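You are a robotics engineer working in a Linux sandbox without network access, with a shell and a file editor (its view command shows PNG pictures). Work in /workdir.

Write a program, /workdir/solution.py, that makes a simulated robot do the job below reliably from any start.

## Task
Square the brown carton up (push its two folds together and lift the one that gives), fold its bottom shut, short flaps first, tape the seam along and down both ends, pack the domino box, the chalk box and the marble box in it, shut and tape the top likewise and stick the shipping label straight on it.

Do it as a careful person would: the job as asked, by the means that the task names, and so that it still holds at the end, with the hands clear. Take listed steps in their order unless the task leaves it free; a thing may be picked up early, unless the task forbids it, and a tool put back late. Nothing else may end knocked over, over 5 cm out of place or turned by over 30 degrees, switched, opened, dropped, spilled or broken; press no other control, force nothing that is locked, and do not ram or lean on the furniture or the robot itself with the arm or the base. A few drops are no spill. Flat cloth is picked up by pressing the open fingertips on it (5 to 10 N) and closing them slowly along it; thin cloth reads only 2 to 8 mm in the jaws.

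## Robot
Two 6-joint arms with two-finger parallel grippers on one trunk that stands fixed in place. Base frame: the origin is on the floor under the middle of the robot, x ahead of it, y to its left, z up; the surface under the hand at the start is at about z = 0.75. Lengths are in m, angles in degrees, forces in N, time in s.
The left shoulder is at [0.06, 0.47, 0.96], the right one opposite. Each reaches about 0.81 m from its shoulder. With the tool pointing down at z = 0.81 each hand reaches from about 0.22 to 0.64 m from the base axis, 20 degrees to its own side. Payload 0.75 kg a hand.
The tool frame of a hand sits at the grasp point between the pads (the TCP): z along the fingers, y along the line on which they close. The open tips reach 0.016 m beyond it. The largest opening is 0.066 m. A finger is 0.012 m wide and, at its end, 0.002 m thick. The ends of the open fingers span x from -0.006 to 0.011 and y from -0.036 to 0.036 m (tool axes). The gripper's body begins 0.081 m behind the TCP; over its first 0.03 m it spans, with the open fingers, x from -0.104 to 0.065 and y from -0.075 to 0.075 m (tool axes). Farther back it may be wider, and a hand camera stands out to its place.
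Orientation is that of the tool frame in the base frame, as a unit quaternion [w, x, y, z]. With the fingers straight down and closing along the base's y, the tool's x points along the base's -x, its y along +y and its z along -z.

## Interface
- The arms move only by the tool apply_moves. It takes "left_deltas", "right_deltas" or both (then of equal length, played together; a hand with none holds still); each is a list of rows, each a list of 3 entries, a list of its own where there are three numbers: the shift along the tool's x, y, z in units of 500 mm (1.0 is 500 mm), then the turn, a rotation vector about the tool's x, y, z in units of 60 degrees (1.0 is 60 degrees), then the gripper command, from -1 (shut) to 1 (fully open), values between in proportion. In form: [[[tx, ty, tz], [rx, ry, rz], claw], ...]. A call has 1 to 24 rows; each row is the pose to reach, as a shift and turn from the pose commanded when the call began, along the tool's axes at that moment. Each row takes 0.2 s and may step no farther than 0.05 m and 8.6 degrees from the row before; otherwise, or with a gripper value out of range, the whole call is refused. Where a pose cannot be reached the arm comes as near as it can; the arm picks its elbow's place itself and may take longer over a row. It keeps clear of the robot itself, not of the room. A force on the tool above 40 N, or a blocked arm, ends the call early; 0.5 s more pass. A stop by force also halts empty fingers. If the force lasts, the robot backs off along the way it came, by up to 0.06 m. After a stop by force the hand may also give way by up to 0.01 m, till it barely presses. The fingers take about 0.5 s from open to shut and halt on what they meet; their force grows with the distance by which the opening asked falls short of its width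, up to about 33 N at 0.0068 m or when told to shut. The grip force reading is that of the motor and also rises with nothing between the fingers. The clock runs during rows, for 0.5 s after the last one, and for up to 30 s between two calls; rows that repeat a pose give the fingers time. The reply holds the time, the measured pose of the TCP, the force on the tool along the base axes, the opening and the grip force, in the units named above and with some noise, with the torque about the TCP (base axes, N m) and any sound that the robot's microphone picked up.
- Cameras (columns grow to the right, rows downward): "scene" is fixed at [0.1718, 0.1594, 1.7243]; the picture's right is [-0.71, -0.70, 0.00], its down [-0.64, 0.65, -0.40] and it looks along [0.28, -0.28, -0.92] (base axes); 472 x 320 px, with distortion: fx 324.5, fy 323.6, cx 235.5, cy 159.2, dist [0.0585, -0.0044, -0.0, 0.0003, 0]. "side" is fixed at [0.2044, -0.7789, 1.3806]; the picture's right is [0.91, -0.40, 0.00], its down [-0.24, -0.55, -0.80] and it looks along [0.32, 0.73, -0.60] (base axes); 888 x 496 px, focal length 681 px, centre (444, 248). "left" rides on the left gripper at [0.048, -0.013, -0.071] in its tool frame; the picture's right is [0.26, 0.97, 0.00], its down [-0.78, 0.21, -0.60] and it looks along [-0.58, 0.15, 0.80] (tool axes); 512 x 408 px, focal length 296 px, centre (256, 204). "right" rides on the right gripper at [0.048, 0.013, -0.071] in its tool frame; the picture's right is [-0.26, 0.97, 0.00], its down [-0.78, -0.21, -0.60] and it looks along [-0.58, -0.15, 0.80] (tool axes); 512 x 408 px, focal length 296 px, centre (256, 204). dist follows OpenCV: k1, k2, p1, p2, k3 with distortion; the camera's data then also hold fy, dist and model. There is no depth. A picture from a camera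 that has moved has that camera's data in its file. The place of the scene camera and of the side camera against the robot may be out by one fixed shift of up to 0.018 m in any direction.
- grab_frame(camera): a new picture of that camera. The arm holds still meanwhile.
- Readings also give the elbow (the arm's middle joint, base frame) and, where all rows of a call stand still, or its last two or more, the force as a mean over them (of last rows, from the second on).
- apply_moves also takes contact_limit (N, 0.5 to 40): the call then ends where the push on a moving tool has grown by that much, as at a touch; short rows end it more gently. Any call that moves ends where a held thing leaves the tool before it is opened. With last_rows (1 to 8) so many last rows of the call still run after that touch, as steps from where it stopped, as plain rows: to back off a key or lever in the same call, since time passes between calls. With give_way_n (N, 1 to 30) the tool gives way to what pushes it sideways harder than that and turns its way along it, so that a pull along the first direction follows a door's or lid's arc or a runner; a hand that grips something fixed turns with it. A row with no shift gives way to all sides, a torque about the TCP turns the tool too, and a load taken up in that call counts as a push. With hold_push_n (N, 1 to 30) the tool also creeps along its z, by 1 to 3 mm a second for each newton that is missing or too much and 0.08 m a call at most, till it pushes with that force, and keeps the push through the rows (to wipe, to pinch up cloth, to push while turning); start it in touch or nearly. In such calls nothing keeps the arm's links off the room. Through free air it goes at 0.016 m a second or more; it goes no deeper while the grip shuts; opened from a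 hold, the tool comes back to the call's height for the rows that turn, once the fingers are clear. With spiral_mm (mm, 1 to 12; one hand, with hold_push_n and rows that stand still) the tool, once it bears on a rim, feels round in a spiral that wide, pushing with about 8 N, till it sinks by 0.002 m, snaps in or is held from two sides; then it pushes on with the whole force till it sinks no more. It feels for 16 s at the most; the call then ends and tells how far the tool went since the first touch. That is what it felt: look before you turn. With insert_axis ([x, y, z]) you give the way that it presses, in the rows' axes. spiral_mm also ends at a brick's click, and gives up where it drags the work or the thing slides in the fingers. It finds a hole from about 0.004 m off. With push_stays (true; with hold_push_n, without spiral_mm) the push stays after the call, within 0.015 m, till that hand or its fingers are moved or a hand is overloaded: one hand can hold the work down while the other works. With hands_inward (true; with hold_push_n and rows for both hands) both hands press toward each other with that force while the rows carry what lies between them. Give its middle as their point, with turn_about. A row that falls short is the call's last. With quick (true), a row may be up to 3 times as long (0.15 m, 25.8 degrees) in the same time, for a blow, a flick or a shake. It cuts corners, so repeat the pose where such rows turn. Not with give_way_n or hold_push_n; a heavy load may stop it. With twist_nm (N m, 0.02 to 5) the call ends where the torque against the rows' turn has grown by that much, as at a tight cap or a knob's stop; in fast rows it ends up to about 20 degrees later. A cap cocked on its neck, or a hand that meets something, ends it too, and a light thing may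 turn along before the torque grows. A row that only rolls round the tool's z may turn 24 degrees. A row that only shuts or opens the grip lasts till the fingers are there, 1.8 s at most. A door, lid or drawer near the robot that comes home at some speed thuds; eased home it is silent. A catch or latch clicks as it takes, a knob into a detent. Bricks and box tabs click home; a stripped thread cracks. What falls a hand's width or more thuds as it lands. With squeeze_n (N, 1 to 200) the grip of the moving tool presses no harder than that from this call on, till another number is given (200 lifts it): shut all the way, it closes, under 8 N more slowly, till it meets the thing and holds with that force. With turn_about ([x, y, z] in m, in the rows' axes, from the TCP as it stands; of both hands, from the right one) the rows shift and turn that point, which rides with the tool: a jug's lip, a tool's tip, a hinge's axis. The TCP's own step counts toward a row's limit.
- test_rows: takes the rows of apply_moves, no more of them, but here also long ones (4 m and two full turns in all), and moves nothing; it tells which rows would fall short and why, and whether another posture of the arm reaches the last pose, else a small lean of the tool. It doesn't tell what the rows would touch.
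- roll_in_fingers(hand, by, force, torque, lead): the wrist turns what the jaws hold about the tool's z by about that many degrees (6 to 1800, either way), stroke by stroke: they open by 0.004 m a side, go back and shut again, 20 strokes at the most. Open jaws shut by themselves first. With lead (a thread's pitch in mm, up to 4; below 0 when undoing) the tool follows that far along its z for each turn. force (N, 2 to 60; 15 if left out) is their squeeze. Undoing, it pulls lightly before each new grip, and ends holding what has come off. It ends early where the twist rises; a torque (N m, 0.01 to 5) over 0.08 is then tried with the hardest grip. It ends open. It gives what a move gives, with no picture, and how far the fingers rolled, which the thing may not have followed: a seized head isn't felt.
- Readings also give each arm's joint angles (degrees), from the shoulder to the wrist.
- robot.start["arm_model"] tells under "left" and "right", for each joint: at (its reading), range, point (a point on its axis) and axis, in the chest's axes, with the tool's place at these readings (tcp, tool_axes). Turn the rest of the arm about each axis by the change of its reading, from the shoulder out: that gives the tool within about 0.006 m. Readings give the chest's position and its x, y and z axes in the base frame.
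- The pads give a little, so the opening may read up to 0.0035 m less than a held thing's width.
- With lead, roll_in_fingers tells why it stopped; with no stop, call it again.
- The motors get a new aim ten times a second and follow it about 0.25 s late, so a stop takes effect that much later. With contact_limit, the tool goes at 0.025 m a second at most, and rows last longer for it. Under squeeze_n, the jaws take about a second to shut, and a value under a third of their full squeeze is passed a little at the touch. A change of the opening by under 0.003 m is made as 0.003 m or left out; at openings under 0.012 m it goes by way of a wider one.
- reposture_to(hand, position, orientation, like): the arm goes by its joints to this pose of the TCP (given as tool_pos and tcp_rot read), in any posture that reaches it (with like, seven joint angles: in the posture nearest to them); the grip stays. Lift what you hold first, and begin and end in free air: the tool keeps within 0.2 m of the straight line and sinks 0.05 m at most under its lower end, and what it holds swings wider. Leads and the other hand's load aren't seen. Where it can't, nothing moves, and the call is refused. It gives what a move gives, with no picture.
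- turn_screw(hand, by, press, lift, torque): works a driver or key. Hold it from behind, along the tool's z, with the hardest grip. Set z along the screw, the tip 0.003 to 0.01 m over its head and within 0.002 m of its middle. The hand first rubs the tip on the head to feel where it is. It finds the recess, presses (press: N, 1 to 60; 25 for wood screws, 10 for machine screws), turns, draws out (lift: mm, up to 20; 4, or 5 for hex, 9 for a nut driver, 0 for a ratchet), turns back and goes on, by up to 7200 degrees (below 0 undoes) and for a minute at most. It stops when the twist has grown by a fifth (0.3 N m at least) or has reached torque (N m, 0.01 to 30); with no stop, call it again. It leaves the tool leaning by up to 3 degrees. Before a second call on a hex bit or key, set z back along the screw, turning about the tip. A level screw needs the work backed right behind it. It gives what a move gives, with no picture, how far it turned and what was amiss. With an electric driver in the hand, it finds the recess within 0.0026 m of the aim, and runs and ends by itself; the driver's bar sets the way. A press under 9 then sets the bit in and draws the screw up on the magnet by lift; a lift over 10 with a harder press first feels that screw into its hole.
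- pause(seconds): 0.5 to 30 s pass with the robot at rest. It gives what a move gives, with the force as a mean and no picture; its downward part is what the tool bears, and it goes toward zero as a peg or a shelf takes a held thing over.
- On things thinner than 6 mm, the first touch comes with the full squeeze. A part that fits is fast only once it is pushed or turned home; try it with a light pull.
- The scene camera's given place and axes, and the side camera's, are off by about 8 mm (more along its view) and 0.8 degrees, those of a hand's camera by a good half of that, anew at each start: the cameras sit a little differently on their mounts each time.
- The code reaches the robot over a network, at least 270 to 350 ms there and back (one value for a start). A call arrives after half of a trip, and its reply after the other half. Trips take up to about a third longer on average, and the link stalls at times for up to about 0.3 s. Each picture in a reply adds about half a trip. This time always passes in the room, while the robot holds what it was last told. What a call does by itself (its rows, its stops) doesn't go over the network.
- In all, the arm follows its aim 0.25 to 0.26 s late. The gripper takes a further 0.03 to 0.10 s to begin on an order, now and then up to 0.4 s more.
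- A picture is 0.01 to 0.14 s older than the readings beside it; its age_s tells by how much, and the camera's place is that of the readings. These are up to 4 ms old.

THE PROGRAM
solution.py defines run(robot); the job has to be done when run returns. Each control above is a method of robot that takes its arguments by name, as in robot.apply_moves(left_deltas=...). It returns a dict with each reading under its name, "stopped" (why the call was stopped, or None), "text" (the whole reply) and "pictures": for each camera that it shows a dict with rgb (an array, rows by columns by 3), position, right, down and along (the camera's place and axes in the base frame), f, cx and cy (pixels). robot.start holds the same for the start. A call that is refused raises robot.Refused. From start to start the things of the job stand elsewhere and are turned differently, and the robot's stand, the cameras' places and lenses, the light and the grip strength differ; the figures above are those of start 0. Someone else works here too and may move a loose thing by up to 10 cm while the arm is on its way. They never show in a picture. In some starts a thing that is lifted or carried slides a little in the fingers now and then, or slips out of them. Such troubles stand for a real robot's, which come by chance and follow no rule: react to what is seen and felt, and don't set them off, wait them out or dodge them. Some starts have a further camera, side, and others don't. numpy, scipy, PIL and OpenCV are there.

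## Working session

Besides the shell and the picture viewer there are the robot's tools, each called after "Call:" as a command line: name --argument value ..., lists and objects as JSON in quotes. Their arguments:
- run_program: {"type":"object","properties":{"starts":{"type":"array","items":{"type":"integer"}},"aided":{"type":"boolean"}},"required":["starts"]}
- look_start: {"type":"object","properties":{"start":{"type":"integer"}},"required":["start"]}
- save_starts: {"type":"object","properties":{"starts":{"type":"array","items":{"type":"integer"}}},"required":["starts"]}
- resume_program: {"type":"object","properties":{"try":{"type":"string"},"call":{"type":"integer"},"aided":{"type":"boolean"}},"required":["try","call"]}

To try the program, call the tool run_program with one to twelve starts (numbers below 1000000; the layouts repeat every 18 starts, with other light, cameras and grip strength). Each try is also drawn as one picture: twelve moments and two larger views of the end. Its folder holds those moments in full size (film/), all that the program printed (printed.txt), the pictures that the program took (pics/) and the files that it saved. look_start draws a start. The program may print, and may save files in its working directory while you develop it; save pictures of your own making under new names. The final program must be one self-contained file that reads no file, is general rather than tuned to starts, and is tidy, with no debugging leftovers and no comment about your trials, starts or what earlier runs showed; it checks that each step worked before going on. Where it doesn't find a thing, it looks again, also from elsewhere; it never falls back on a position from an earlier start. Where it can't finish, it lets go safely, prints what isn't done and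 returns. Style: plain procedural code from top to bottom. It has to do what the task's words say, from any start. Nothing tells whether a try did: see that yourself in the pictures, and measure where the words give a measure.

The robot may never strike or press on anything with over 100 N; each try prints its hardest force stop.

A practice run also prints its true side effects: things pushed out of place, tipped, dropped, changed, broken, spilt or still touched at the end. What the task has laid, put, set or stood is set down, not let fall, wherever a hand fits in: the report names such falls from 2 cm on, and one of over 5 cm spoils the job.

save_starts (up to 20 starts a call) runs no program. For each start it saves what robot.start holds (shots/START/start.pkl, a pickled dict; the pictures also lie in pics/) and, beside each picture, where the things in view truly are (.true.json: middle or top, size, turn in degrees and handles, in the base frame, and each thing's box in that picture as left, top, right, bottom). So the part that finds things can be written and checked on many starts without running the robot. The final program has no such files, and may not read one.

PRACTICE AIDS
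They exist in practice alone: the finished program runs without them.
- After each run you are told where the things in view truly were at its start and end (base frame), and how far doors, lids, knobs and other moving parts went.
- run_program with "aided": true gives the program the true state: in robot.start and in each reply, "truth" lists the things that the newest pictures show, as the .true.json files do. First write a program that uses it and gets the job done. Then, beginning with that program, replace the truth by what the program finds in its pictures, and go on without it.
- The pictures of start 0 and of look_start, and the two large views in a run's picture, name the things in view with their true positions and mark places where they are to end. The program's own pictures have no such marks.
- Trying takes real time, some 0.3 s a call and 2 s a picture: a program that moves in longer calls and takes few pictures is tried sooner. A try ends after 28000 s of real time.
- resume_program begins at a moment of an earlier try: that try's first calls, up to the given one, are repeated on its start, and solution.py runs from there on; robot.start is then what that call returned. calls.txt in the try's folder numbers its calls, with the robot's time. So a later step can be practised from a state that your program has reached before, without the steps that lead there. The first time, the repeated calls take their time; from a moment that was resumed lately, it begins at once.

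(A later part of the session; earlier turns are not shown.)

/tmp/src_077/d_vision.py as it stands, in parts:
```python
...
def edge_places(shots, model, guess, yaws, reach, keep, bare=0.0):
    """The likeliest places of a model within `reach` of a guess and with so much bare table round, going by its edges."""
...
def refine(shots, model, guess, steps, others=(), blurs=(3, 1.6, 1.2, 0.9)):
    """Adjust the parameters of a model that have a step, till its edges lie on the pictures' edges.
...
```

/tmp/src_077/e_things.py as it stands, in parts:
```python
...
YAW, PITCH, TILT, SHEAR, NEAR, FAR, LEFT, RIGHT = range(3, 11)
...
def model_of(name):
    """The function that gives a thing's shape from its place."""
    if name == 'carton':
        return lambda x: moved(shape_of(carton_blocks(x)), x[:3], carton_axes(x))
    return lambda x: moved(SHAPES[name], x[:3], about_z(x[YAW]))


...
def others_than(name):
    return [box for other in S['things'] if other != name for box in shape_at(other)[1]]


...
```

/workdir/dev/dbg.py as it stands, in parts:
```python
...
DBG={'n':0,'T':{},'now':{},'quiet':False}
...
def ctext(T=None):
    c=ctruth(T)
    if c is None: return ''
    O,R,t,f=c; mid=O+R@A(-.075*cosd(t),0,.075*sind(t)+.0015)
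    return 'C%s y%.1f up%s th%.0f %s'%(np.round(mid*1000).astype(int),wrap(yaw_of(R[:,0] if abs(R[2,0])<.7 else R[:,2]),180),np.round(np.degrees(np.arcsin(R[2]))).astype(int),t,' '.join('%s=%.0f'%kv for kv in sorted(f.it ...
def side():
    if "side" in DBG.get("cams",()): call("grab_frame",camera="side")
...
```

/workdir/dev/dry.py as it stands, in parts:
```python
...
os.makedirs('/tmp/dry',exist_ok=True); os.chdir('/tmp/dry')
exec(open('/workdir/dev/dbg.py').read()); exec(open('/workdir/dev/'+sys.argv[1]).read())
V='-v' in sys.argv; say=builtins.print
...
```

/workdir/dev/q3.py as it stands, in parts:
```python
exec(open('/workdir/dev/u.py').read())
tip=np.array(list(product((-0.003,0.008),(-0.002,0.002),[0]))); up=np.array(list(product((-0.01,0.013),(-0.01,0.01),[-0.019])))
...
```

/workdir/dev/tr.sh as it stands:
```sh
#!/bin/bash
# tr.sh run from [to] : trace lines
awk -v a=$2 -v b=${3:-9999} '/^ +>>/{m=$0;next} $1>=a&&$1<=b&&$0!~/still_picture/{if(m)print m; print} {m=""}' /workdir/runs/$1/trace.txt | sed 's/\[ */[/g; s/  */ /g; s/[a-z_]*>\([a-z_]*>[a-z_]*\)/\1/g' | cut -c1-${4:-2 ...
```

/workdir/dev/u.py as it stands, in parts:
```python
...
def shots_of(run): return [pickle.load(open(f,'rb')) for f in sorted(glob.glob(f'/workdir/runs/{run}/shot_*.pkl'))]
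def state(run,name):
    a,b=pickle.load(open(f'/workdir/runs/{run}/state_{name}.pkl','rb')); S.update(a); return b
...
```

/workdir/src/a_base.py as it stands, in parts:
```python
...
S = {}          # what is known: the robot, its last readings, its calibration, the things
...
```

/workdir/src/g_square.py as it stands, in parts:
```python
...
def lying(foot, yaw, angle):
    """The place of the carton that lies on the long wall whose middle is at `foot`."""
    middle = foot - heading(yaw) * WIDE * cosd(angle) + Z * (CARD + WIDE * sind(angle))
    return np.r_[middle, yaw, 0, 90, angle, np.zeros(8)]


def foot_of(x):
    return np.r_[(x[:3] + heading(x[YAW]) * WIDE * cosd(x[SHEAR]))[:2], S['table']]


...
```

```bash
cd /workdir && bash dev/tr.sh 084_start13 46 60 230; bash dev/tr.sh 084_start13 76 88 230;  bash dev/tr.sh 084_start13 145 155 230; cat dev/full.py; cat dev/dbg.py
```

```text
46 t=88 g>square_upg>open_carton>come_to_folds L [328 -34 769] e[-2 2 2] F[-6 11 16] g0.0 R [434 -424 769] e[1 1 0] F[1 1 2] g30.1 | C[420 -219 756] y-75.5 up[0 0 90] th2 
47 t=91 g>square_upg>open_cartong>folds_give L [330 -37 769] e[0 -1 2] F[-6 12 11] g0.0 R [428 -410 773] e[0 -4 0] F[5 -4 -4] g30.1 | C[417 -214 756] y-73.2 up[0 0 90] th2 
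48 t=92 g>square_upg>open_cartong>folds_give L [330 -37 769] e[0 -1 2] F[-5 11 12] g0.0 R [429 -409 777] e[1 -3 1] F[8 -6 -4] g30.1 | C[418 -213 758] y-73.1 up[-1 0 89] th2 
49 t=94 g>square_upg>open_cartong>folds_give L [330 -37 769] e[0 -1 2] F[-4 14 15] g0.0 R [429 -408 782] e[1 -3 1] F[9 -12 -5] g30.1 | C[418 -213 761] y-73.1 up[-1 0 89] th2 
50 t=95 g>square_upg>open_cartong>folds_give L [330 -37 769] e[0 -2 2] F[-5 16 16] g0.0 R [428 -408 785] e[0 -4 1] F[6 -16 -4] g30.1 | C[417 -213 762] y-73.1 up[-2 0 88] th2 
51 t=96 g>square_upg>open_cartong>folds_give L [331 -37 769] e[1 -2 3] F[-6 20 15] g0.0 R [429 -408 788] e[1 -4 2] F[5 -21 -3] g30.4 | C[418 -213 764] y-73.1 up[-3 0 87] th2 
 > ['stopped in row 2 (left hand): the force on the tool passed its limit at 45 N (the readings are from after the stop); the commanded pose is now the measured one'] [[61, 50, 69, 5, 48, -17], [14, 23, 115, -12, 42, 100]]
52 t=98 g>square_upg>open_cartong>folds_give L [332 -39 770] e[2 -3 3] F[4 -5 1] g0.0 R [431 -409 789] e[3 -4 3] F[1 0 -1] g30.1 | C[420 -215 756] y-73.1 up[0 0 90] th2 
53 t=99 g>square_upg>open_cartong>folds_givesync>reposture | C[420 -215 756] y-73.1 up[0 0 90] th2 
54 t=100 g>square_upg>open_cartong>folds_givesync>reposture | C[420 -215 756] y-73.1 up[0 0 90] th2 
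55 t=102 g>square_upg>open_cartong>folds_give L [333 -53 785] e[3 -19 19] F[4 -8 -3] g0.0 R [425 -385 787] e[-3 19 1] F[0 -1 1] g30.1 | C[423 -224 756] y-71.8 up[0 0 90] th2 
56 t=104 g>square_upg>open_cartong>folds_give L [332 -55 781] e[2 -20 14] F[-4 9 2] g0.0 R [423 -386 785] e[-5 18 -2] F[2 0 2] g30.1 | C[423 -224 756] y-71.8 up[0 0 90] th2 
57 t=106 g>square_upg>open_cartong>folds_give L [330 -50 776] e[0 -14 9] F[-1 1 1] g0.0 R [421 -382 803] e[-6 19 -2] F[-2 -2 -4] g30.1 | C[423 -224 756] y-71.8 up[0 0 90] th2 
58 t=108 g>square_upg>open_carton>leave_folds L [330 -42 769] e[0 -7 2] F[7 -15 8] g0.0 R [429 -399 777] e[1 6 6] F[-4 3 16] g29.7 | C[424 -225 758] y-71.4 up[2 0 88] th2 
59 t=109 g>square_upg>open_carton>leave_folds L [330 -29 775] e[2 -1 3] F[5 -8 -4] g0.0 R [430 -411 777] e[0 3 1] F[0 2 0] g30.1 | C[427 -236 757] y-71.9 up[2 0 88] th2 
60 t=110 g>square_upg>open_carton>leave_folds L [332 -36 840] e[2 0 3] F[-1 1 -3] g0.0 R [433 -423 839] e[1 1 1] F[-1 0 -4] g30.1 | C[426 -237 756] y-72.0 up[0 0 90] th2 
76 t=138 g>square_upg>open_cartong>folds_give L [361 -50 769] e[1 -1 2] F[-7 15 10] g0.0 R [479 -416 778] e[1 -3 2] F[8 -8 -4] g30.1 | C[423 -234 758] y-71.9 up[-1 0 89] th2 
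77 t=140 g>square_upg>open_cartong>folds_give L [361 -50 769] e[1 -1 2] F[-7 18 12] g0.0 R [479 -416 783] e[1 -4 1] F[10 -12 -3] g30.1 | C[423 -234 761] y-71.9 up[-1 0 89] th2 
78 t=141 g>square_upg>open_cartong>folds_give L [361 -50 769] e[1 -1 2] F[-11 23 11] g0.0 R [478 -416 786] e[0 -4 2] F[7 -16 -4] g30.1 | C[423 -234 762] y-72.0 up[-2 0 88] th2 
79 t=142 g>square_upg>open_cartong>folds_give L [361 -50 769] e[1 -1 2] F[-12 28 13] g0.0 R [478 -416 788] e[0 -4 1] F[5 -20 -3] g30.1 | C[423 -234 763] y-72.0 up[-2 0 88] th2 
 > ['stopped in row 2 (left hand): the force on the tool passed its limit at 40 N (the readings are from after the stop); the commanded pose is now the measured one'] [[59, 55, 58, 4, 53, -15], [11, 30, 104, -11, 46, 91]]
80 t=144 g>square_upg>open_cartong>folds_give L [363 -52 769] e[3 -3 2] F[4 -7 5] g0.7 R [479 -418 788] e[1 -6 1] F[3 0 0] g30.1 | C[425 -236 756] y-72.4 up[0 0 90] th2 
81 t=145 g>square_upg>open_cartong>folds_givesync>reposture | C[425 -236 756] y-72.4 up[0 0 90] th2 
82 t=146 g>square_upg>open_cartong>folds_givesync>reposture | C[425 -236 756] y-72.4 up[0 0 90] th2 
83 t=148 g>square_upg>open_cartong>folds_give L [363 -65 785] e[3 -18 19] F[6 -9 -2] g0.0 R [471 -389 785] e[-7 23 -2] F[0 0 0] g30.1 | C[427 -244 756] y-71.2 up[0 0 90] th2 
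84 t=150 g>square_upg>open_cartong>folds_give L [360 -67 780] e[0 -19 14] F[-2 4 1] g0.0 R [472 -388 785] e[-6 24 -2] F[-1 0 -2] g30.1 | C[427 -244 756] y-71.2 up[0 0 90] th2 
85 t=152 g>square_upg>open_cartong>folds_give L [360 -62 775] e[0 -14 8] F[-2 1 1] g0.0 R [470 -386 801] e[-7 22 -3] F[-2 -1 -4] g30.1 | C[427 -244 756] y-71.2 up[0 0 90] th2 
86 t=154 g>square_upg>open_carton>leave_folds L [359 -55 769] e[-1 -6 2] F[6 -12 9] g0.0 R [480 -405 777] e[2 8 7] F[-4 3 15] g30.1 | C[429 -247 757] y-70.7 up[2 0 88] th2 
87 t=155 g>square_upg>open_carton>leave_folds L [359 -42 774] e[2 -1 3] F[6 -10 -3] g0.0 R [482 -417 778] e[1 3 2] F[0 2 2] g30.1 | C[431 -259 757] y-70.7 up[2 0 88] th2 
88 t=156 g>square_upg>open_carton>leave_folds L [362 -49 840] e[2 0 4] F[0 -1 -2] g0.0 R [484 -430 840] e[-1 1 1] F[-2 0 -3] g30.1 | C[432 -261 756] y-72.5 up[0 0 90] th2 
145 t=252 g>square_upg>open_cartong>folds_give L [380 -37 768] e[4 1 2] F[-5 10 9] g0.0 R [384 -424 772] e[1 -3 0] F[1 -6 -4] g30.1 | C[404 -231 756] y-88.4 up[0 0 90] th2 
146 t=254 g>square_upg>open_cartong>folds_give L [381 -37 769] e[4 1 2] F[4 3 10] g0.0 R [383 -423 775] e[0 -2 -1] F[4 -8 -5] g30.1 | C[405 -231 758] y-88.9 up[0 0 90] th2 
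147 t=255 g>square_upg>open_cartong>folds_give L [381 -37 769] e[4 1 2] F[-3 17 11] g0.0 R [382 -423 781] e[0 -2 -1] F[2 -12 -5] g30.1 | C[405 -231 761] y-89.0 up[-1 0 89] th2 
148 t=256 g>square_upg>open_cartong>folds_give L [381 -37 769] e[4 1 2] F[-1 17 10] g0.0 R [384 -422 783] e[1 -2 -1] F[5 -14 -4] g30.1 | C[406 -230 762] y-88.9 up[-2 0 88] th2 
149 t=257 g>square_upg>open_cartong>folds_give L [381 -38 769] e[4 1 2] F[-10 32 10] g0.0 R [383 -422 786] e[1 -2 -1] F[2 -20 -4] g30.1 | C[406 -231 763] y-88.9 up[-2 0 88] th2 
150 t=259 g>square_upg>open_cartong>folds_give L [382 -38 769] e[6 1 2] F[-10 35 7] g0.0 R [383 -422 786] e[1 -2 0] F[2 -22 -4] g30.1 | C[406 -231 763] y-89.4 up[-2 0 88] th2 
151 t=261 g>square_upg>open_cartong>folds_give L [383 -36 770] e[7 1 4] F[6 14 2] g0.0 R [384 -422 786] e[1 -2 0] F[5 -22 -2] g30.1 | C[407 -231 764] y-89.3 up[0 0 90] th8 
152 t=262 g>square_upg>open_cartong>folds_give L [385 -38 769] e[8 1 2] F[-8 32 6] g0.0 R [384 -422 787] e[1 -2 0] F[4 -21 -1] g30.1 | C[408 -231 763] y-89.4 up[0 0 90] th7 
153 t=265 g>square_upg>open_cartong>folds_give L [385 -38 769] e[8 1 2] F[-4 24 7] g0.0 R [386 -418 806] e[3 -2 2] F[-3 -20 -1] g30.1 | C[409 -229 773] y-89.3 up[0 0 90] th15 
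154 t=267 g>square_upg>open_cartong>folds_give L [384 -37 769] e[8 1 2] F[3 14 3] g0.0 R [386 -412 824] e[3 -2 2] F[-3 -16 0] g30.1 | C[408 -226 782] y-89.1 up[0 0 90] th22 
155 t=270 g>square_upg>open_cartong>folds_give L [384 -37 769] e[7 2 1] F[10 2 -2] g0.0 R [385 -405 839] e[3 -1 3] F[-1 -14 1] g30.1 | C[408 -222 789] y-89.0 up[0 0 90] th28 

def logged(name,text=lambda r,*a:''):
    f=globals()[name]
    def g(*a,**k):
        r=f(*a,**k)
        try: t=text(r,*a)
        except Exception as e: t=repr(e)
        if t is not None: open('log.txt','a').write('%d %s %s\n'%(DBG['n'],name,t))
        return r
    globals()[name]=g
def cstate(*a): return '%s %s %s'%(np.round(S['things']['carton'][:3]*1000).astype(int),np.round(S['things']['carton'][3:11]).astype(int),ctext())
def marked(name):
    def t(*a):
        k=DBG.setdefault('count',{}); k[name]=k.get(name,0)+1
        if 'DRY' not in globals(): mark('%s%d'%(name,k[name]))
        return cstate()
    logged(name,t)
def lab(*a):
    l=DBG['now'].get('shipping label'); m,t,w=seam(); c=ctruth()
    if c: m=c[0]+c[1]@A(-.075*cosd(c[2]),0,.075*sind(c[2])+.0015)
    return l and (np.round(A(t,w,Z)@(l['centre']-m)*1000),l['yaw'],l['tilt'],l['foot_top_z'],ctext()[:30])
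for n in 'survey square_up stand_on_flaps fold_short_flaps fold_long_flaps take_gun put_gun_back close_end turn_over pack stand_carton'.split(): marked(n)
logged('see_gun',lambda *a:'%s piv %.1f %s'%(np.round(S['right']['point']*1000,1),np.degrees(np.arcsin(S['right']['held'][1][2,0])),gtext()))
logged('start_tape',lambda r:'%s %s'%(r,gtext())); logged('tape_shown',lambda r,*a:np.round(r*100).astype(int).tolist() if np.isfinite(r).all() else np.round(r,2))
logged('taped',lambda r:r); logged('open_carton',cstate); logged('folds_give',lambda r,x,plan:(r,plan[1])); logged('overbend',cstate); logged('see_label',lambda r,*a:(r,lab()))
logged('still_there',lambda r,*a:None if r else a[0]); logged('set_box',lambda r,*a:a[:2])
def stages(first=0):
    for name,step in STEPS[first:]:
        globals()[step.__name__]()
    for h in HANDS: park(h)
    print('DONE')
logged('slide_flat',lambda r,g:'%s %s'%(np.round(g[:4],3),cstate()))


# ---- dev only
import pickle, os, time, traceback
np.set_printoptions(precision=4, suppress=True, linewidth=170)
DBG={'n':0,'T':{},'now':{},'quiet':False}
START=int(os.getcwd().split('start')[-1]) if 'start' in os.getcwd() else -1
def A(*v): return np.array(v,float)
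_call=call; _picture=picture
def call(name,**kw):
    r=_call(name,**kw); DBG['n']+=1
    if r.get('truth'):
        DBG['now']={t['name']:t for t in r['truth']}; DBG['T'].update(DBG['now'])
    if 'time' in r:
        extra=[l for l in r['text'].split('\n') if not l.startswith(('time','left_','right_','chest','left joints','right joints','stops so far'))]
        if extra and not DBG['quiet']: print('   >>',DBG['n'],[e[:150] for e in extra])
        with open('trace.txt','a') as f:
            where='>'.join(x.name for x in traceback.extract_stack()[:-1] if x.filename.endswith('solution.py') and x.name not in('run','stages','move','swing_joints','play','follow','<module>','call'))
            if extra: f.write('      >> %s %s\n'%([e[:200] for e in extra],[np.round(joints(h)).astype(int).tolist() for h in HANDS]))
            f.write('%d t=%.0f %s %s | %s\n'%(DBG['n'],r['time'],where,' '.join('%s %s e%s F%s g%.1f'%(h[0].upper(),np.round(pose(h)[0]*1000).astype(int),np.round((pose(h)[0]-aim(h)[0])*1000).astype(int),np.round(r[h+'_wrist_force']).astype(int),gap(h)*1000) for h in HANDS if h+'_deltas' in kw),ctext()+gtext()))
    return r
def picture(hand):
    s=_picture(hand); s['n']=DBG['n']; pickle.dump(dict(s,truth=DBG.get('now'),things=dict(S['things'])),open('shot_%03d.pkl'%DBG['n'],'wb')); return s
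def mark(name):
    open('marks.txt','a').write('%s %d t %.0f cpu %.0f\n'%(name,DBG['n'],S['read']['time'],time.process_time())); pickle.dump(({k:v for k,v in S.items() if k!='robot'},DBG),open(f'state_{name}.pkl','wb'))
def resume(robot,run,name):
    a,b=pickle.load(open(f'/workdir/runs/{run}/state_{name}.pkl','rb')); S.update(heard=''); S.update(a); DBG.update(b); S['robot']=robot; patch_view()
def ctruth(T=None):
    """front wall centre, axes (u,v,w), theta, flaps from whatever truth parts are listed"""
    T=T or DBG['now']; P={n[13:]:t for n,t in T.items() if n.startswith('brown carton ') and 'pivot' in t}
    w=[P[n]['now'] for n in('left wall','right wall') if n in P]+[180-P[n]['now'] for n in('back wall',) if n in P]
    t=w[0] if w else DBG.get('theta',90); DBG['theta']=t
    e=A(-cosd(t),0,sind(t)); n=A(sind(t),0,cosd(t)); a=A(.11,0,.0015); b=A(-.11,0,.0015); U,V=X,Y
    M={'left wall':(a+.15*e,-V),'right wall':(b,-V),'back wall':(b+.15*e,-V)}
    for end,s in(('bottom',-1),('top',1)):
        M[f'front {end} flap']=(s*.0505*V,-s*U); M[f'back {end} flap']=(b+.15*e+A(.11,0,.00175)+s*.0505*V,s*U)
        M[f'left {end} flap']=(a+.075*e+n*.00175+s*.047*V,-s*e); M[f'right {end} flap']=(b+.075*e-n*.00175+s*.047*V,s*e)
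    ks=[k for k in P if k in M]
    if len(ks)<2: return None
    F=A(1,-1,1); m=np.array([M[k][0]*F for k in ks]); d=np.array([P[k]['pivot'] for k in ks])
    H=(d-d.mean(0)).T@(m-m.mean(0))+0.01*sum(np.outer(P[k]['axis'],M[k][1]*F) for k in ks)
    Uu,_,Vt=np.linalg.svd(H); R=Uu@np.diag([1,1,np.linalg.det(Uu@Vt)])@Vt
    return d.mean(0)-R@m.mean(0),R*F,t,{''.join(x[0] if x not in('back','bottom') else x[:2] for x in k.split()[:2]):P[k]['now'] for k in ks if 'flap' in k}
def ctext(T=None):
    c=ctruth(T)
    if c is None: return ''
    O,R,t,f=c; mid=O+R@A(-.075*cosd(t),0,.075*sind(t)+.0015)
    return 'C%s y%.1f up%s th%.0f %s'%(np.round(mid*1000).astype(int),wrap(yaw_of(R[:,0] if abs(R[2,0])<.7 else R[:,2]),180),np.round(np.degrees(np.arcsin(R[2]))).astype(int),t,' '.join('%s=%.0f'%kv for kv in sorted(f.items()) if abs(kv[1])>2))
def side():
    if "side" in DBG.get("cams",()): call("grab_frame",camera="side")
def scene(): call('grab_frame',camera='scene')
def gtruth():
    g=DBG['now'].get('red tape gun')
    if not g: return None
    p,R=pose('right'); d=unit(np.array(g['centre'])-g['handles'][0]); z=unit(R[:,2]-d*(d@R[:,2])); a=turn(z*10.3)@d; b=np.cross(-z,a)
    return np.array(g['centre'])+a*.037+b*.009+z*.029,np.column_stack([a,b,-z])
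def gtext():
    g=gtruth()
    if 'gun' in S['things'] or g is None or 'carton' not in S['things']: return ''
    p,R=pose('right'); r=g[0]+g[1]@ROLLER; m,t,w=seam(); c=ctruth()
    if c: m=c[0]+c[1]@A(-.075*cosd(c[2]),0,.075*sind(c[2])+.0015)
    return ' G piv%.0f inp%.0f tool%s carton%s'%(np.degrees(np.arcsin(g[1][:,0]@R[:,2])),np.degrees(np.arcsin(g[1][:,0]@R[:,1])),np.round(R.T@(r-p)*1000).astype(int),np.round(A(t,w,Z)@(r-m)*1000).astype(int))
def rep(tag):
    print(tag,DBG['n'],np.round(S['things']['carton'][:3]*1000),np.round(S['things']['carton'][3:11]),ctext()); mark(tag)
def rep(tag):
    print(tag,DBG['n'],np.round(S['things']['carton'][:3]*1000),np.round(S['things']['carton'][3:11]),ctext()); mark(tag)
def guarded(f):
    try: f()
    except Failed as e: print('FAILED',e,[(x.name,x.lineno) for x in traceback.extract_tb(e.__traceback__)][1:]); mark('failed')

def patch_view():
    for h in HANDS:
        if 'view' not in S[h]:
            s=situated(dict(rgb=np.zeros((408,512,3),np.uint8),f=296.0,c=A(255.5,203.5),hand=h,q=PARKED[h],other=PARKED[h],gap=.066))
            S[h]['view']=dict(f=s['f'],c=s['c'],free=free_view(dict(s,masks=s['masks'][:2])))
```

```bash
cd /workdir
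cat src/d_vision.py | sed -n 1,202p; cat dev/u.py
```

```text
# ---------------------------------------------------------------- fitting shapes to pictures

def line_edges(*corners, piece=0.02):
    """A chain of straight lines cut into short pieces: an array of (start, end)."""
    chains = [np.linspace(a, b, int(norm(np.subtract(b, a)) / piece + 0.7) + 1) for a, b in zip(corners, corners[1:])]
    return np.concatenate([np.stack([chain[:-1], chain[1:]], 1) for chain in chains])


def ring_edges(centre, radius, count, first=0, last=360):
    points = centre + radius * np.array([heading(a) for a in np.linspace(first, last, count + 1)])
    return np.stack([points[:-1], points[1:]], 1)


def block_edges(box):
    centre, R, half = box
    pieces = []
    for k in range(3):
        line = np.linspace(-half[k], half[k], int(half[k] * 100 + 0.63) + 1)[:, None] * R[:, k]
        for i, j in ((1, 1), (1, -1), (-1, 1), (-1, -1)):
            points = centre + line + i * half[k - 1] * R[:, k - 1] + j * half[k - 2] * R[:, k - 2]
            pieces.append(np.stack([points[:-1], points[1:]], 1))
    return np.concatenate(pieces)


def shape_of(blocks):
    """A shape is an array of edge pieces with a list of the blocks that fill it."""
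    return np.concatenate([block_edges(box) for box in blocks]), list(blocks)


def moved(shape, p, R):
    return p + shape[0] @ R.T, [(p + R @ centre, R @ axes, half) for centre, axes, half in shape[1]]


def hidden(eye, points, blocks):
    """Which points are hidden from the eye by the blocks."""
    out = np.zeros(len(points), bool)
    for centre, R, half in blocks:
        start, way = (eye - centre) @ R, (points - eye) @ R + 1e-9
        a, b = (0.0004 - half - start) / way, (half - 0.0004 - start) / way
        near, far = np.minimum(a, b).max(1), np.maximum(a, b).min(1)
        out |= (near < far) & (near < 1) & (far > 0)
    return out


def free_view(shot):
    """The pixels of a picture that show neither the hand's own fingers, nor the other arm, nor a load."""
    if 'free' not in shot:
        free = np.zeros(shot['rgb'].shape[:2], np.uint8)
        free[3:-3, 3:-3] = 1
        for points in shot['masks']:
            points = points[(points - shot['p']) @ shot['R'][:, 2] > 0.008]
            if len(points) > 2:
                hull = cv2.convexHull(np.clip(project(shot, points), -3000, 3000).astype(np.int32))
                cv2.fillConvexPoly(free, hull, 0)
                cv2.polylines(free, [hull], True, 0, 16)
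        shot['free'] = free
    return shot['free']


def slopes(shot, blur):
    """The colour steps across the picture's columns and rows, as relative changes."""
    level = np.log(shot['rgb'].astype(np.float32) + 25)
    level = cv2.GaussianBlur(level + 1.5 * (level - level.mean(2, keepdims=True)), (0, 0), blur)
    return [cv2.Sobel(level, cv2.CV_32F, *way, ksize=1) * 1.25 * (blur + 0.5) for way in ((1, 0), (0, 1))]


def sample(image, pixels):
    flat = pixels.reshape(-1, 2).astype(np.float32)
    padded = np.resize(flat, (len(flat) // 1000 + 1, 1000, 2))
    values = cv2.remap(image, padded, None, cv2.INTER_LINEAR).reshape(padded.size // 2, -1)
    return values[:len(flat)].reshape(pixels.shape[:-1] + values.shape[1:])


def edge_strength(shot, steps, ends, samples=4, most=1.0):
    """How clearly each piece with these ends (..., 2, 2) lies on an edge of the picture, and how much it counts."""
    along = ends[..., 1, :] - ends[..., 0, :]
    length = np.linalg.norm(along, axis=-1) + 1e-6
    pixels = ends[..., :1, :] + (np.arange(samples)[:, None] + 0.5) / samples * along[..., None, :]
    right, down = (sample(image, pixels).mean(-2) for image in steps)
    step = np.linalg.norm(right * along[..., 1:] - down * along[..., :1], axis=-1) / length
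    seen = sample(free_view(shot), pixels).min((-1, -2)) * np.minimum(length / 10, 1)
    return (np.log1p(np.minimum(step, most) / 0.03) - 0.7) * seen, seen


def in_sight(shot, shape, others=()):
    middle = shape[0].mean(1)
    return ~hidden(shot['p'], middle, [*shape[1], *others]) & ((middle - shot['p']) @ shot['R'][:, 2] > 0.03)


def best_shots(shots, shape, count):
    """The pictures that show most of a shape."""
    def shown(shot):
        ends = project(shot, shape[0][in_sight(shot, shape)])
        return (sample(free_view(shot), ends).min((1, 2)) * np.linalg.norm(ends[:, 1] - ends[:, 0], axis=1) ** 0.5).sum()
    return sorted(shots, key=shown, reverse=True)[:count] if len(shots) > count else shots


def distinct(found, keep, angle):
    """The best few places out of (score, x, y, yaw) that differ from each other."""
    best = []
    for _, x, y, yaw in sorted(found, reverse=True):
        if len(best) < keep and all(np.hypot(x - b[0], y - b[1]) > 0.025 or abs(wrap(yaw - b[2])) > angle for b in best):
            best.append((x, y, yaw))
    return best


def edge_places(shots, model, guess, yaws, reach, keep, bare=0.0):
    """The likeliest places of a model within `reach` of a guess and with so much bare table round, going by its edges."""
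    line = np.arange(-reach, reach + 0.001, 0.008)
    grid = np.stack(np.meshgrid(line, line, [0], indexing='ij'), -1).reshape(-1, 3)
    grid = grid[bare_round(guess[:3] + grid) >= bare] if bare else grid
    steps, found = [slopes(shot, 3.5) for shot in shots], []
    for yaw in yaws:
        shape, score = model(np.r_[guess[:3], yaw, guess[4:]]), np.zeros(len(grid))
        for shot, step in zip(shots, steps):
            seen = in_sight(shot, shape)
            pieces = shape[0][seen][::1 + seen.sum() // 90]
            if len(pieces):
                ends = project(shot, grid[:, None, None] + pieces).astype(np.float32)
                score += edge_strength(shot, step, ends, 1, 0.25)[0].sum(1) * seen.sum() / len(pieces)
        found += [(score[k], *(guess[:2] + grid[k, :2]), yaw) for k in np.argsort(-score)[:12]]
    return [np.r_[x, y, guess[2], yaw, guess[4:]] for x, y, yaw in distinct(found, keep, 14)]


def coloured(shot, hue):
    """How well each pixel agrees with a hue in degrees, or with white for None."""
    tone, depth, light = np.moveaxis(cv2.cvtColor(shot['rgb'].astype(np.float32) / 255, cv2.COLOR_RGB2HSV), 2, 0)
    if hue is None:
        return ramp(depth, 0.22, 0.12) * ramp(light, 0.55, 0.7)
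    width = 20 if abs(wrap(hue - 20)) < 30 else 32
    return ramp(np.abs(wrap(tone - hue)), width, width / 2) * ramp(depth, 0.12, 0.22) * ramp(light, 0.1, 0.2)


CELL = 0.004
CELLS = np.stack(np.meshgrid(np.arange(0.1, 0.9, CELL), np.arange(-0.85, 0.65, CELL), indexing='ij'), -1)


def bare_round(points):
    """How far the table is bare, or covered by the carton alone, round each point."""
    cells = np.clip(np.round((points[..., :2] - CELLS[0, 0]) / CELL).astype(int), 0, np.array(CELLS.shape[:2]) - 1)
    return S['bare'][cells[..., 0], cells[..., 1]]


def colour_map(shots, hue, z):
    """How well each cell of the level z agrees with a hue, mostly by the pictures that show it steeply and near."""
    points = np.dstack([CELLS, np.full(CELLS.shape[:2], z)])
    total, count = np.zeros(CELLS.shape[:2]), np.full(CELLS.shape[:2], 0.15)
    for shot in shots:
        pixels = project(shot, points)
        sight = points - shot['p']
        seen = sample(free_view(shot), pixels)[..., 0] * (sight @ shot['R'][:, 2] > 0.03)
        seen = seen * sight[..., 2] ** 2 / (sight ** 2).sum(-1) ** 2
        total, count = total + seen * sample(coloured(shot, hue), pixels)[..., 0], count + seen
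    return total / count


def colour_places(shots, hue, z, patches, yaws, keep):
    """The likeliest (x, y, yaw) of a thing whose top at the level z has patches (x, y, length, width) of a hue."""
    picture_of, found = colour_map(shots, hue, z), []
    line = np.arange(-55, 56) * CELL
    around = np.stack(np.meshgrid(line, line, indexing='ij'), -1)
    for yaw in yaws:
        local = around @ about_z(yaw)[:2, :2]
        outside = np.array([(np.abs(local - patch[:2]) - np.divide(patch[2:], 2)).max(-1) for patch in patches])
        inner, rim = outside.min(0) < 0, (outside.min(0) > 0.014) & (outside[0] < 0.034)
        score = cv2.filter2D(picture_of, -1, inner / inner.sum() - 2.5 * rim / rim.sum(), borderType=cv2.BORDER_CONSTANT)
        peaks = (score > 0.12) & (score == cv2.dilate(score, np.ones((9, 9), np.uint8)))
        found += [(value, *cell, yaw) for value, cell in zip(score[peaks], CELLS[peaks])]
    return distinct(found, keep, 180)


def refine(shots, model, guess, steps, others=(), blurs=(3, 1.6, 1.2, 0.9)):
    """Adjust the parameters of a model that have a step, till its edges lie on the pictures' edges.

    Gives the parameters, the edges' mean strength and their total strength."""
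    x, steps = np.array(guess, float), np.diag(steps)[np.nonzero(steps)]
    random, size = np.random.default_rng(0), len(steps)
    for blur in blurs:
        shape, offsets, tables, weights, rates = model(x), np.arange(-15, 16) * blur * 0.4, [], [], []
        changed = np.array([model(x + step)[0].mean(1) for step in steps])
        for shot in shots:
            seen = in_sight(shot, shape, others)
            ends = project(shot, shape[0][seen])
            normal = (ends[:, 1] - ends[:, 0])[:, ::-1] * [1, -1]
            normal /= np.linalg.norm(normal, axis=1)[:, None] + 1e-9
            table, weight = edge_strength(shot, slopes(shot, blur), ends[:, None] + offsets[:, None, None] * normal[:, None, None])
            rate_of = ((project(shot, changed[:, seen]) - project(shot, shape[0][seen].mean(1))) * normal).sum(-1)
            used = weight[:, 15] > 0
            tables, weights, rates = tables + [table[used]], weights + [weight[used, 15]], rates + [rate_of[:, used]]
        table, rates, kept = np.vstack(tables), np.hstack(rates) / (blur * 0.4), np.zeros((1, size))
        for spread in (blur + 1.5) * 0.82 ** np.arange(20):
            moves = (random.uniform(size=(160, size)) < 3 / size) * random.normal(0, spread, (160, size))
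            trials = np.vstack([kept, kept[random.integers(len(kept), size=160)] + moves])
            at = np.clip(15 + trials @ rates, 0, 29.999)
            row, low = np.arange(len(table)), at.astype(int)
            total = (table[row, low] * (1 + low - at) + table[row, low + 1] * (at - low)).sum(1)
            order = np.argsort(0.02 * (trials ** 2).sum(1) - total)
            kept = trials[order[:2 + int(4 * spread)]]
        x = x + kept[0] @ steps
    return x, float(total[order[0]] / max(np.hstack(weights).sum(), 12)), float(total[order[0]])
import os,sys
for f in sorted(os.listdir('/workdir/src')):
    if f.endswith('.py') and f[0]!='z': exec(open('/workdir/src/'+f).read())
import pickle,glob
np.set_printoptions(precision=4, suppress=True, linewidth=170)
def A(*v): return np.array(v,float)
def shots_of(run): return [pickle.load(open(f,'rb')) for f in sorted(glob.glob(f'/workdir/runs/{run}/shot_*.pkl'))]
def state(run,name):
    a,b=pickle.load(open(f'/workdir/runs/{run}/state_{name}.pkl','rb')); S.update(a); return b
def rect(s,O,a,b,na,nb,res):
    i,j=np.meshgrid(np.arange(na),np.arange(nb)); m=project(s,O+i[...,None]*res*a+j[...,None]*res*b).astype(np.float32)
    return cv2.remap(s['rgb'],m[...,0],m[...,1],cv2.INTER_CUBIC)
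def save(ims,cols=None,name='a'):
    cols=cols or len(ims); H=max(i.shape[0] for i in ims); W=max(i.shape[1] for i in ims); M=np.zeros(((len(ims)+cols-1)//cols*H,cols*W,3),np.uint8)
    for k,i in enumerate(ims):
        if i.ndim==2: i=np.dstack([i]*3)
        M[k//cols*H:k//cols*H+i.shape[0],k%cols*W:k%cols*W+i.shape[1]]=i
    cv2.imwrite(f'/workdir/v/{name}.png',M[:,:,::-1])
import json
def layout(k):
    T={}
    for f in sorted(glob.glob(f'/workdir/shots/{k}/pics/*.true.json')):
        for t in json.load(open(f))['things']: T.setdefault(t['name'],t)
    return T
def draw(shot,shapes,others=(),scale=1.0,mask=True):
    im=shot['rgb'].copy()
    if mask: im[free_view(shot)==0]//=2
    im=cv2.resize(im,None,fx=scale,fy=scale,interpolation=cv2.INTER_CUBIC)
    for sh,col in zip(shapes,[(255,0,255),(0,255,255),(255,255,0),(0,0,255)]*5):
        for a,b in (project(shot,sh[0][in_sight(shot,sh,others)])+.5)*scale-.5:
            if max(abs(a).max(),abs(b).max())<3000: cv2.line(im,tuple((a*16).astype(int)),tuple(((a+(b-a)*.5)*16).astype(int)),col,1,cv2.LINE_AA,4)
    return im
def finger_masks(s):
    p,R=s['tool']; f=FINGER+[0,s['gap']/2,0]; return [p+f@R.T,p+(f*[1,-1,1])@R.T]
```

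```bash
cd /workdir && cat src/h_turn.py src/i_fold.py src/y_job.py src/z_run.py
```

```text
# ---------------------------------------------------------------- turning the carton

WORK_YAW = -22      # the heading of the seam at the work spot
PIVOT = np.array([0.055, 0, -0.035])        # where the hands squeeze the carton to tumble it, in its axes


def upright(closed):
    """The place of the carton at the work spot, with an open end up and the other one open or closed."""
    height = HIGH + (0.002 if closed else FLAP)
    return np.r_[work_spot() + Z * height, WORK_YAW, 0, 0, 90, np.zeros(4), np.full(4, 90 * closed)]


def carton_points(x):
    """Points on the carton's edges, in its own axes."""
    return shape_of(carton_blocks(x))[0][:, 0]


def carrying(x, goal, axes, lift):
    """The carton's middle and axes on a low way to the goal, where it has the given axes."""
    points, spin = carton_points(x), turn_of(axes @ carton_axes(x).T)
    parts = np.linspace(0, 1, int(max(norm(spin) / 6.5, norm(goal[:2] - x[:2]) / (0.008 + lift / 3))) + 2)[1:]
    way = []
    for part, up in [(0, 0.3), (0, 0.65), *((f, 1) for f in (0, *parts)), (1, 0.65), (1, 0.35), (1, 0.15), (1, -0.03)]:
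        R = turn(spin * part) @ carton_axes(x)
        way.append((np.r_[x[:2] + part * (goal[:2] - x[:2]), S['table'] + up * lift - (points @ R[2]).min()], R))
    return way


def carry_carton(goal, lift):
    """Pinch a flap of the carton's working end and stand the carton at the goal. False if it was lost on the way."""
    def pinch(k, side, sense):
        centre, R, _ = carton_blocks(S['things']['carton'])[4 + k - NEAR]
        return centre + R[:, 2] * (FLAP / 2 - 0.018), axes_zy(R[:, 1] * sind(side) - R[:, 2] * cosd(side), R[:, 0] * sense)

    def poses_of(option, every=4):
        x, (p, R) = S['things']['carton'], pinch(*option[1:4])
        at, axes = x[:3] + carton_axes(x) @ p, carton_axes(x) @ R
        axes = axes_zy(axes[:, 2] - Z * option[4], axes[:, 1])
        way = carrying(x, goal, about_z(goal[YAW] + option[0]), lift)
        held = [(c + K @ p, K @ R, -1.0) for c, K in way[::-every][::-1]]
        return [backed((at, axes), 0.06), (at, axes, claw(0.04)), *held, backed(held[-1], 0.05)]

    def options():
        x, found = S['things']['carton'], []
        points, blocks = carton_points(x), carton_blocks(x)
        for half in (0, 180):
            way = carrying(x, goal, about_z(goal[YAW] + half), lift)
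            crowded = 6 * ramp(min(clearance((c + points @ K.T, 0), room('carton', 'table')) for c, K in way), 0.03, -0.01) ** 2
            for k, side, sense, dip in product(range(NEAR if lift else LEFT, RIGHT + 1), (0, 25, -25), (1, -1), (0, 0.14)):
                p, R = pinch(k, side, sense)
                free = clearance((p + gripper_points(0.04) @ R.T, 0), blocks[:4 + k - NEAR] + blocks[5 + k - NEAR:])
                if free > 0.008 and (carton_axes(x) @ p)[2] > 0.04 and x[k] < 50:
                    found.append((crowded + len(way) / 20 + dip, (half, k, side, sense, dip)))
        return found

    poses = poses_of(reach_for('carton', 'right', options, poses_of), 1)
    move(right=poses[0])
    move(right=poses[1], step=0.015, hold=1)
    set_grip('right', -1, hold=4, squeeze_n=200)
    held = 0.001 < gap('right') < 0.008 and carry('right', poses[2:-1])
    set_grip('right', claw(0.03))
    move(right=backed(aim('right'), 0.05))
    return held


def stands_at(goal):
    x = S['things']['carton']
    return abs(x[PITCH]) + abs(x[TILT]) < 1 and norm(x[:2] - goal[:2]) < 0.015 and abs(x[YAW] - goal[YAW]) < 7


def stand_carton(goal, lift=0.035):
    """Stand the carton at the goal with its working end up. Without a lift it slides there."""
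    for _ in range(4):
        if stands_at(goal):
            return
        before = S['things']['carton']
        held = carry_carton(goal, lift)
        S['things']['carton'] = np.r_[goal[:SHEAR], before[SHEAR:]]
        see_carton(flaps=(NEAR, FAR, LEFT, RIGHT), shear=True, guesses=[] if held else [before])
    check(stands_at(goal), 'the carton does not stand where it is to be worked on')


def stand_on_flaps():
    """Stand the squared carton at the work spot with the end up that faced the robot: its bottom."""
    x = S['things']['carton']
    S['things']['carton'] = np.r_[x[:3], x[YAW] - 180, 0, 90, 180 - x[SHEAR], np.zeros(8)]
    stand_carton(upright(False))


def tumbling(x, part, lift):
    """The place of the carton that stood upside down at x, while it tumbles on to its far end."""
    place = np.r_[x[:3], x[YAW] * (1 - part), 90 * part - 180, x[TILT:]]
    pivot = (1 - part) * (x[:3] + carton_axes(x) @ PIVOT) + part * (work_spot() + [0.075, 0.03, 0])
    place[:2] = (pivot - carton_axes(place) @ PIVOT)[:2]
    place[2] = S['table'] + lift - (carton_points(x) @ carton_axes(place)[2]).min()
    return place


def squeezing(x, out=0.0, force=9.0):
    """Both hands on the long walls of the carton at x: the open left one turns with it, the shut right one is its pivot."""
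    w, pivot = heading(x[YAW] + 90), x[:3] + carton_axes(x) @ PIVOT
    axes = dict(left=carton_axes(x) @ axes_zx(-Y, Z), right=axes_zx(w * cosd(8) - Z * sind(8), -Z))
    return {hand: (*placed(pivot - SIDE[hand] * w * (WIDE + CARD + out), axes[hand], (0.002, 0, TIP + 0.001)),
                   -SIDE[hand], SIDE[hand] * w * force) for hand in HANDS}


def tumble():
    """Squeeze the carton between the hands and lay it on its far end."""
    def beside(part, up):
        return {hand: shifted(target, Z * up) for hand, target in squeezing(tumbling(x, part, 0), 0.03).items()}

    x = S['things']['carton']
    for hand in HANDS:
        approach(hand, [hand], lambda hand: [beside(0, 0.05)[hand]] + [squeezing(tumbling(x, f, 0.02))[hand] for f in (0, 0.3, 0.6, 1)])
    move(**squeezing(x, 0.02, 0))
    move(**squeezing(x, 0, 0), step=0.006)
    move(**squeezing(x), step=0.0006, hold=1)
    follow(**{hand: between(aim(hand), squeezing(tumbling(x, 0, 0.02))[hand], 4) for hand in HANDS})
    sweep(lambda part: squeezing(tumbling(x, part, 0.02)), 0, 1, 0.055)
    S['things']['carton'] = tumbling(x, 1, 0)
    move(**squeezing(tumbling(x, 1, -0.002)), step=0.005, hold=1)
    move(**squeezing(tumbling(x, 1, -0.002), 0.003, 0), step=0.001)
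    move(**beside(1, 0))
    move(**beside(1, 0.06))


def turn_over(goal):
    """Turn the carton with its shut bottom over and stand it at the goal."""
    x = S['things']['carton']
    S['things']['carton'] = np.r_[x[:3], x[YAW], -180, 0, 180 - x[SHEAR], np.zeros(4), np.full(4, 90)]
    for _ in range(3):
        before = S['things']['carton']
        tumble()
        see_carton(guesses=[before])
        if S['things']['carton'][PITCH] > -135:
            return stand_carton(goal)
    raise Failed('the carton does not turn over')


# ---------------------------------------------------------------- folding the flaps

FLANK = np.array([0.0075, 0, TIP])      # the lower edge of the fingertips of a leaning hand


def seam():
    """The upright carton's middle, the way along its seam toward the robot, and the way across it to the left."""
    x = S['things']['carton']
    return x[:3], -heading(x[YAW]), heading(x[YAW] + 90)


def outward(k):
    return heading(S['things']['carton'][YAW] + (180, 0, 90, -90)[k - NEAR])


def on_flap(k, angle, far, off=0.002):
    """The point `far` from the fold of a flap that stands at `angle`, and `off` outside its middle plane."""
    out = outward(k)
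    hinge = seam()[0] + (out * (WIDE + CARD / 2) + Z * HIGH if k >= LEFT else out * (LONG + CARD / 2) + Z * (HIGH - CARD))
    return hinge + (Z * cosd(angle) - out * sind(angle)) * far + (out * cosd(angle) + Z * sind(angle)) * off


def leaning(near, left):
    """The direction of fingers whose hand leans by these angles toward the carton's near end and to its left."""
    _, t, w = seam()
    return unit(-t * np.tan(np.radians(near)) - w * np.tan(np.radians(left)) - Z)


def note_flaps(**angles):
    for k, name in enumerate(('near', 'far', 'left', 'right'), NEAR):
        S['things']['carton'][k] = angles.get(name, S['things']['carton'][k])


def on_short_flaps(angle, left=0, sense=1):
    """The lower finger of the left hand on the near flap, and the far finger of the right hand on the far flap.

    They bear with their pads, for the carton would slip off the bare fingers and fall flat again."""
    _, t, w = seam()
    push = {k: -(outward(k) * cosd(angle) + Z * sind(angle)) * 3 * ramp(angle, 0, 30) for k in (NEAR, FAR)}
    width = np.interp(angle, (55, 85), (0.036, 0.012))
    near = placed(on_flap(NEAR, angle, 0.056 - 0.016 * ramp(angle, 50, 100)) + w * 0.018, axes_zy(leaning(46, left), Z * sense),
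                  (0.0025, -sense * (width / 2 + 0.002 * ramp(angle, 40, 60)), TIP))
    far = placed(on_flap(FAR, angle, 0.056) + w * 0.018, axes_zy(leaning(-8 - 12 * ramp(angle, 20, 90), -15), t), (0.0025, -0.033, TIP))
    return dict(left=(*near, claw(width), push[NEAR]), right=(*far, 1.0, push[FAR]))


def astride(near, left, up, force=0.0):
    """The open right hand with the tip of its near finger at this place over the middle of the carton's top."""
    middle, t, w = seam()
    point = middle + t * near + w * left + Z * (HIGH + up)
    return (*placed(point, axes_zy(leaning(-20, -15), t), (0.0025, 0.034, TIP)), 1.0, -Z * force)


def on_edge(k, angle, near, azimuth, lean, force):
    """A shut hand that bears down on the edge of a long flap with the flank of its fingers, from that flap's side.

    The fingers do not slip there, whereas the carton would slide away from a push on the flap's face."""
    t = seam()[1]
    R = axes_zx(-(outward(k) * cosd(azimuth) + t * sind(azimuth)) * sind(lean) - Z * cosd(lean), -Z)
    return (*placed(on_flap(k, angle, FLAP) + t * near, R, FLANK + [0.0066, 0, -0.022]), -1.0, force)


def on_long_flap(k, angle, azimuth):
    """The left hand folding the left flap, or the right hand folding the right one till its tips are on the left one."""
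    force = -np.interp(angle, (-25, 0), (2.5, 5)) * (Z + outward(k) * 0.3 * ramp(angle, 70, 45))
    if k == LEFT:
        return on_edge(k, angle, 0.087, azimuth, 90 - 14 * ramp(angle, 45, 70), force)
    return on_edge(k, angle, -0.045, azimuth, 90 - 33 * ramp(angle, 30, 78), force - Z * 3 * ramp(angle, 72, 84))


def pressing(near, left, R, width=0.0):
    """A hand with these axes that presses on the carton's top at this place from its middle."""
    middle, t, w = seam()
    return (*placed(middle + t * near + w * left + Z * (HIGH + 0.002), R, FLANK), claw(width), -Z * 12)


def from_left(azimuths, leans):
    """Axes of the left hand leaning to the left, and turned by an azimuth toward the carton's near end."""
    _, t, w = seam()
    return [axes_zx(-(w * cosd(a) + t * sind(a)) * sind(lean) - Z * cosd(lean), -Z) for a, lean in product(azimuths, leans)]


def check_bearing(hand):
    """A hand that presses on the carton sinks far if it has missed it, and stays high if something is in the way."""
    check(abs(pose(hand)[0][2] - aim(hand)[0][2]) < 0.008, f'the {hand} hand does not bear on the carton as it should')


def set_on(hand, target):
    """Lower a hand from above on to what it is to press, and press."""
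    move(**{hand: shifted(target, Z * 0.008)}, step=0.02)
    move(**{hand: target[:3]}, step=0.004)
    move(**{hand: target}, hold=2)
    check_bearing(hand)


def press(hand, targets):
    """Bring a hand over the target that suits it best and press there."""
    set_on(hand, approach(hand, targets, lambda target: [shifted(target, Z * 0.045), target]))


def lift_off(hand, by=Z * 0.045):
    """Ease a hand's push and take it away."""
    follow(**{hand: between(aim(hand), shifted(aim(hand), Z * 0.012), 4) + between(shifted(aim(hand), Z * 0.012), shifted(aim(hand), by), 4)})


def fold_short_flaps():
    """Fold both short flaps in, and keep them down with the right hand."""
    first = min(-15, *S['things']['carton'][NEAR:LEFT] - 12)
    approach('right', [0], lambda _: [shifted(on_short_flaps(first)['right'], Z * 0.04), astride(0.047, 0.01, 0)])
    how = approach('left', list(product((0, 12, 24), (1, -1))), lambda how: [
        shifted(on_short_flaps(first, *how)['left'], Z * 0.04 + seam()[1] * 0.035), *(on_short_flaps(a, *how)['left'] for a in (50, 100))])
    move(**on_short_flaps(first, *how), step=0.02)
    sweep(lambda angle: on_short_flaps(angle, *how), first, 100, 4.5, hold=1)
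    for _ in range(3):
        if pose('left')[0][2] > aim('left')[0][2] + 0.004:
            shift('left', 0 * Z, S['left']['push'] - Z * 2, hold=2)
    move(right=astride(0.03, 0.014, 0.0025, 3), step=0.005)
    move(right=astride(0.047, 0.01, -0.0145, 5.5), step=0.005, hold=1)
    note_flaps(near=90, far=90)
    shift('left', Z * 0.09 + seam()[1] * 0.07)


def fold_long_flap(hand, k, azimuths, goal):
    """Set a hand on a long flap and fold it to an angle. Gives the function for that hand's further poses."""
    first = S['things']['carton'][k]
    azimuth = approach(hand, azimuths, lambda azimuth: [shifted(on_long_flap(k, first, azimuth), Z * 0.04)]
                       + [on_long_flap(k, angle, azimuth) for angle in (first, 45, 70, 85)])

    def poses_at(angle):
        return {hand: on_long_flap(k, angle, azimuth)}

    set_on(hand, poses_at(first)[hand])
    sweep(poses_at, first, goal, 4, hold=1)
    check_bearing(hand)
    return poses_at


def hold_seam():
    """Press on both long flaps with the left hand, near the carton's near end."""
    press('left', [pressing(0.068, 0, R, 0.036 / abs(R[:, 1] @ seam()[2])) for R in from_left((55, 70, 42), (45, 35, 55))])


def fold_long_flaps():
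    """Fold the left flap and then the right one over the short ones. The hands take turns in holding them down."""
    w = seam()[2]
    poses_at = fold_long_flap('left', LEFT, (33, 20, 8), 42)
    move(right=astride(0.045, 0.002, 0.01), step=0.006)
    move(right=astride(0.03, -0.004, 0.06), step=0.012)
    move(right=astride(0, -0.02, 0.12))
    sweep(poses_at, 42, 86, 4, hold=1)
    note_flaps(left=90)
    press('right', [pressing(-0.055, 0.035, axes_zy(leaning(-6, left), w)) for left in (0, -8)])
    lift_off('left')
    press('left', [pressing(0.045, 0.03, R) for R in from_left((25, 12, 38), (48, 40))])
    lift_off('right')
    fold_long_flap('right', RIGHT, (0, -15, 15), 84)
    note_flaps(right=90)
    lift_off('left')
    hold_seam()
    lift_off('right')


# ---------------------------------------------------------------- the job

def close_bottom():
    stand_on_flaps()
    close_end()


def fill():
    turn_over(pack_spot())
    pack()


def close_top():
    stand_carton(upright(True), 0)
    close_end()


STEPS = (('finding the things', survey), ('squaring the carton up', square_up), ('shutting and taping the bottom', close_bottom),
         ('packing the boxes', fill), ('shutting and taping the top', close_top), ('sticking the label on', stick_label))


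def let_go(hand):
    """Set down what a hand still holds, and take the hand clear."""
    if S[hand]['load'] is not None:
        p, R = pose(hand)
        shift(hand, Z * (S['table'] - (p + S[hand]['load'] @ R.T)[:, 2].min()), step=0.01, contact_limit=8)
        set_grip(hand, claw(gap(hand) + 0.012), hold=3)
        empty(hand)
    if pose(hand)[0][2] < S['table'] + 0.23:
        lift_off(hand, Z * 0.06)
    park(hand)


def run(robot):
    begin(robot)
    for k, (_, step) in enumerate(STEPS):
        try:
            step()
        except Exception as trouble:
            print(f'Not done: {"; ".join(name for name, _ in STEPS[k:])}. Reason: {trouble}.')
            break
    else:
        print('The carton is packed, taped and labelled.')
    for hand in HANDS:
        try:
            let_go(hand)
        except Exception as trouble:
            print(f'The {hand} hand stays where it is: {trouble}.')
```

```bash
cd /workdir && cat > dev/p1.py <<'E'
exec(open('/workdir/dev/u.py').read())
import time
src=open('/workdir/dev/dbg.py').read(); DBG={}
exec(src[src.index('def ctruth'):src.index('def side()')])
for run,ns in (('084_start5',(85,88)),('084_start13',(232,235)),('084_start13',(165,168)),('084_start13',(213,216)),('084_start9',(81,84))):
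    state(run,'survey1'); all=shots_of(run); shots=[s for s in all if s['n'] in ns]
    x=shots[0]['things']['carton']; S['things']=dict(shots[0]['things']); DBG['now']=shots[-1]['truth']
    print(run,ns,[s['n'] for s in shots],np.round(x[:7],3),ctext())
    model=model_of('carton'); steps=np.r_[0.001, 0.001, 0.0004, 0.4, 0, 0, 0.6, np.zeros(8)]
    t=time.time()
    guesses=[lying(foot_of(x), x[YAW], angle) for angle in (2, 20, 35,50, 64, 78, 92, 104)]
    for g in guesses:
        places=[g]+edge_places(shots, model, g, g[YAW] + np.arange(-18, 19, 6), 0.12, 1)
        for p in places:
            f=refine(shots,model,p,steps,others_than('carton'),(3,1.6)); print('   ',np.round(p[[0,1,3,6]],3),np.round(f[0][[0,1,2,3,6]],3),'%.2f %.0f %.0f'%(f[1],f[2],f[1]*f[2]))
    print(time.time()-t)
E
python dev/p1.py
```

```text
084_start5 (85, 88) [85, 88] [ 0.411 -0.273  0.828 90.     0.    90.    76.   ] C[ 419 -213  795] y85.9 up[ 0  0 90] th34 Traceback (most recent call last):
  File "/workdir/dev/p1.py", line 13, in <module>
    places=[g]+edge_places(shots, model, g, g[YAW] + np.arange(-18, 19, 6), 0.12, 1)
               ~~~~~~~~~~~^^^^^^^^^^^^^^^^^^^^^^^^^^^^^^^^^^^^^^^^^^^^^^^^^^^^^^^^^^
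  File "<string>", line 124, in edge_places
  File "<string>", line 104, in distinct
TypeError: 'list' object is not callable
```

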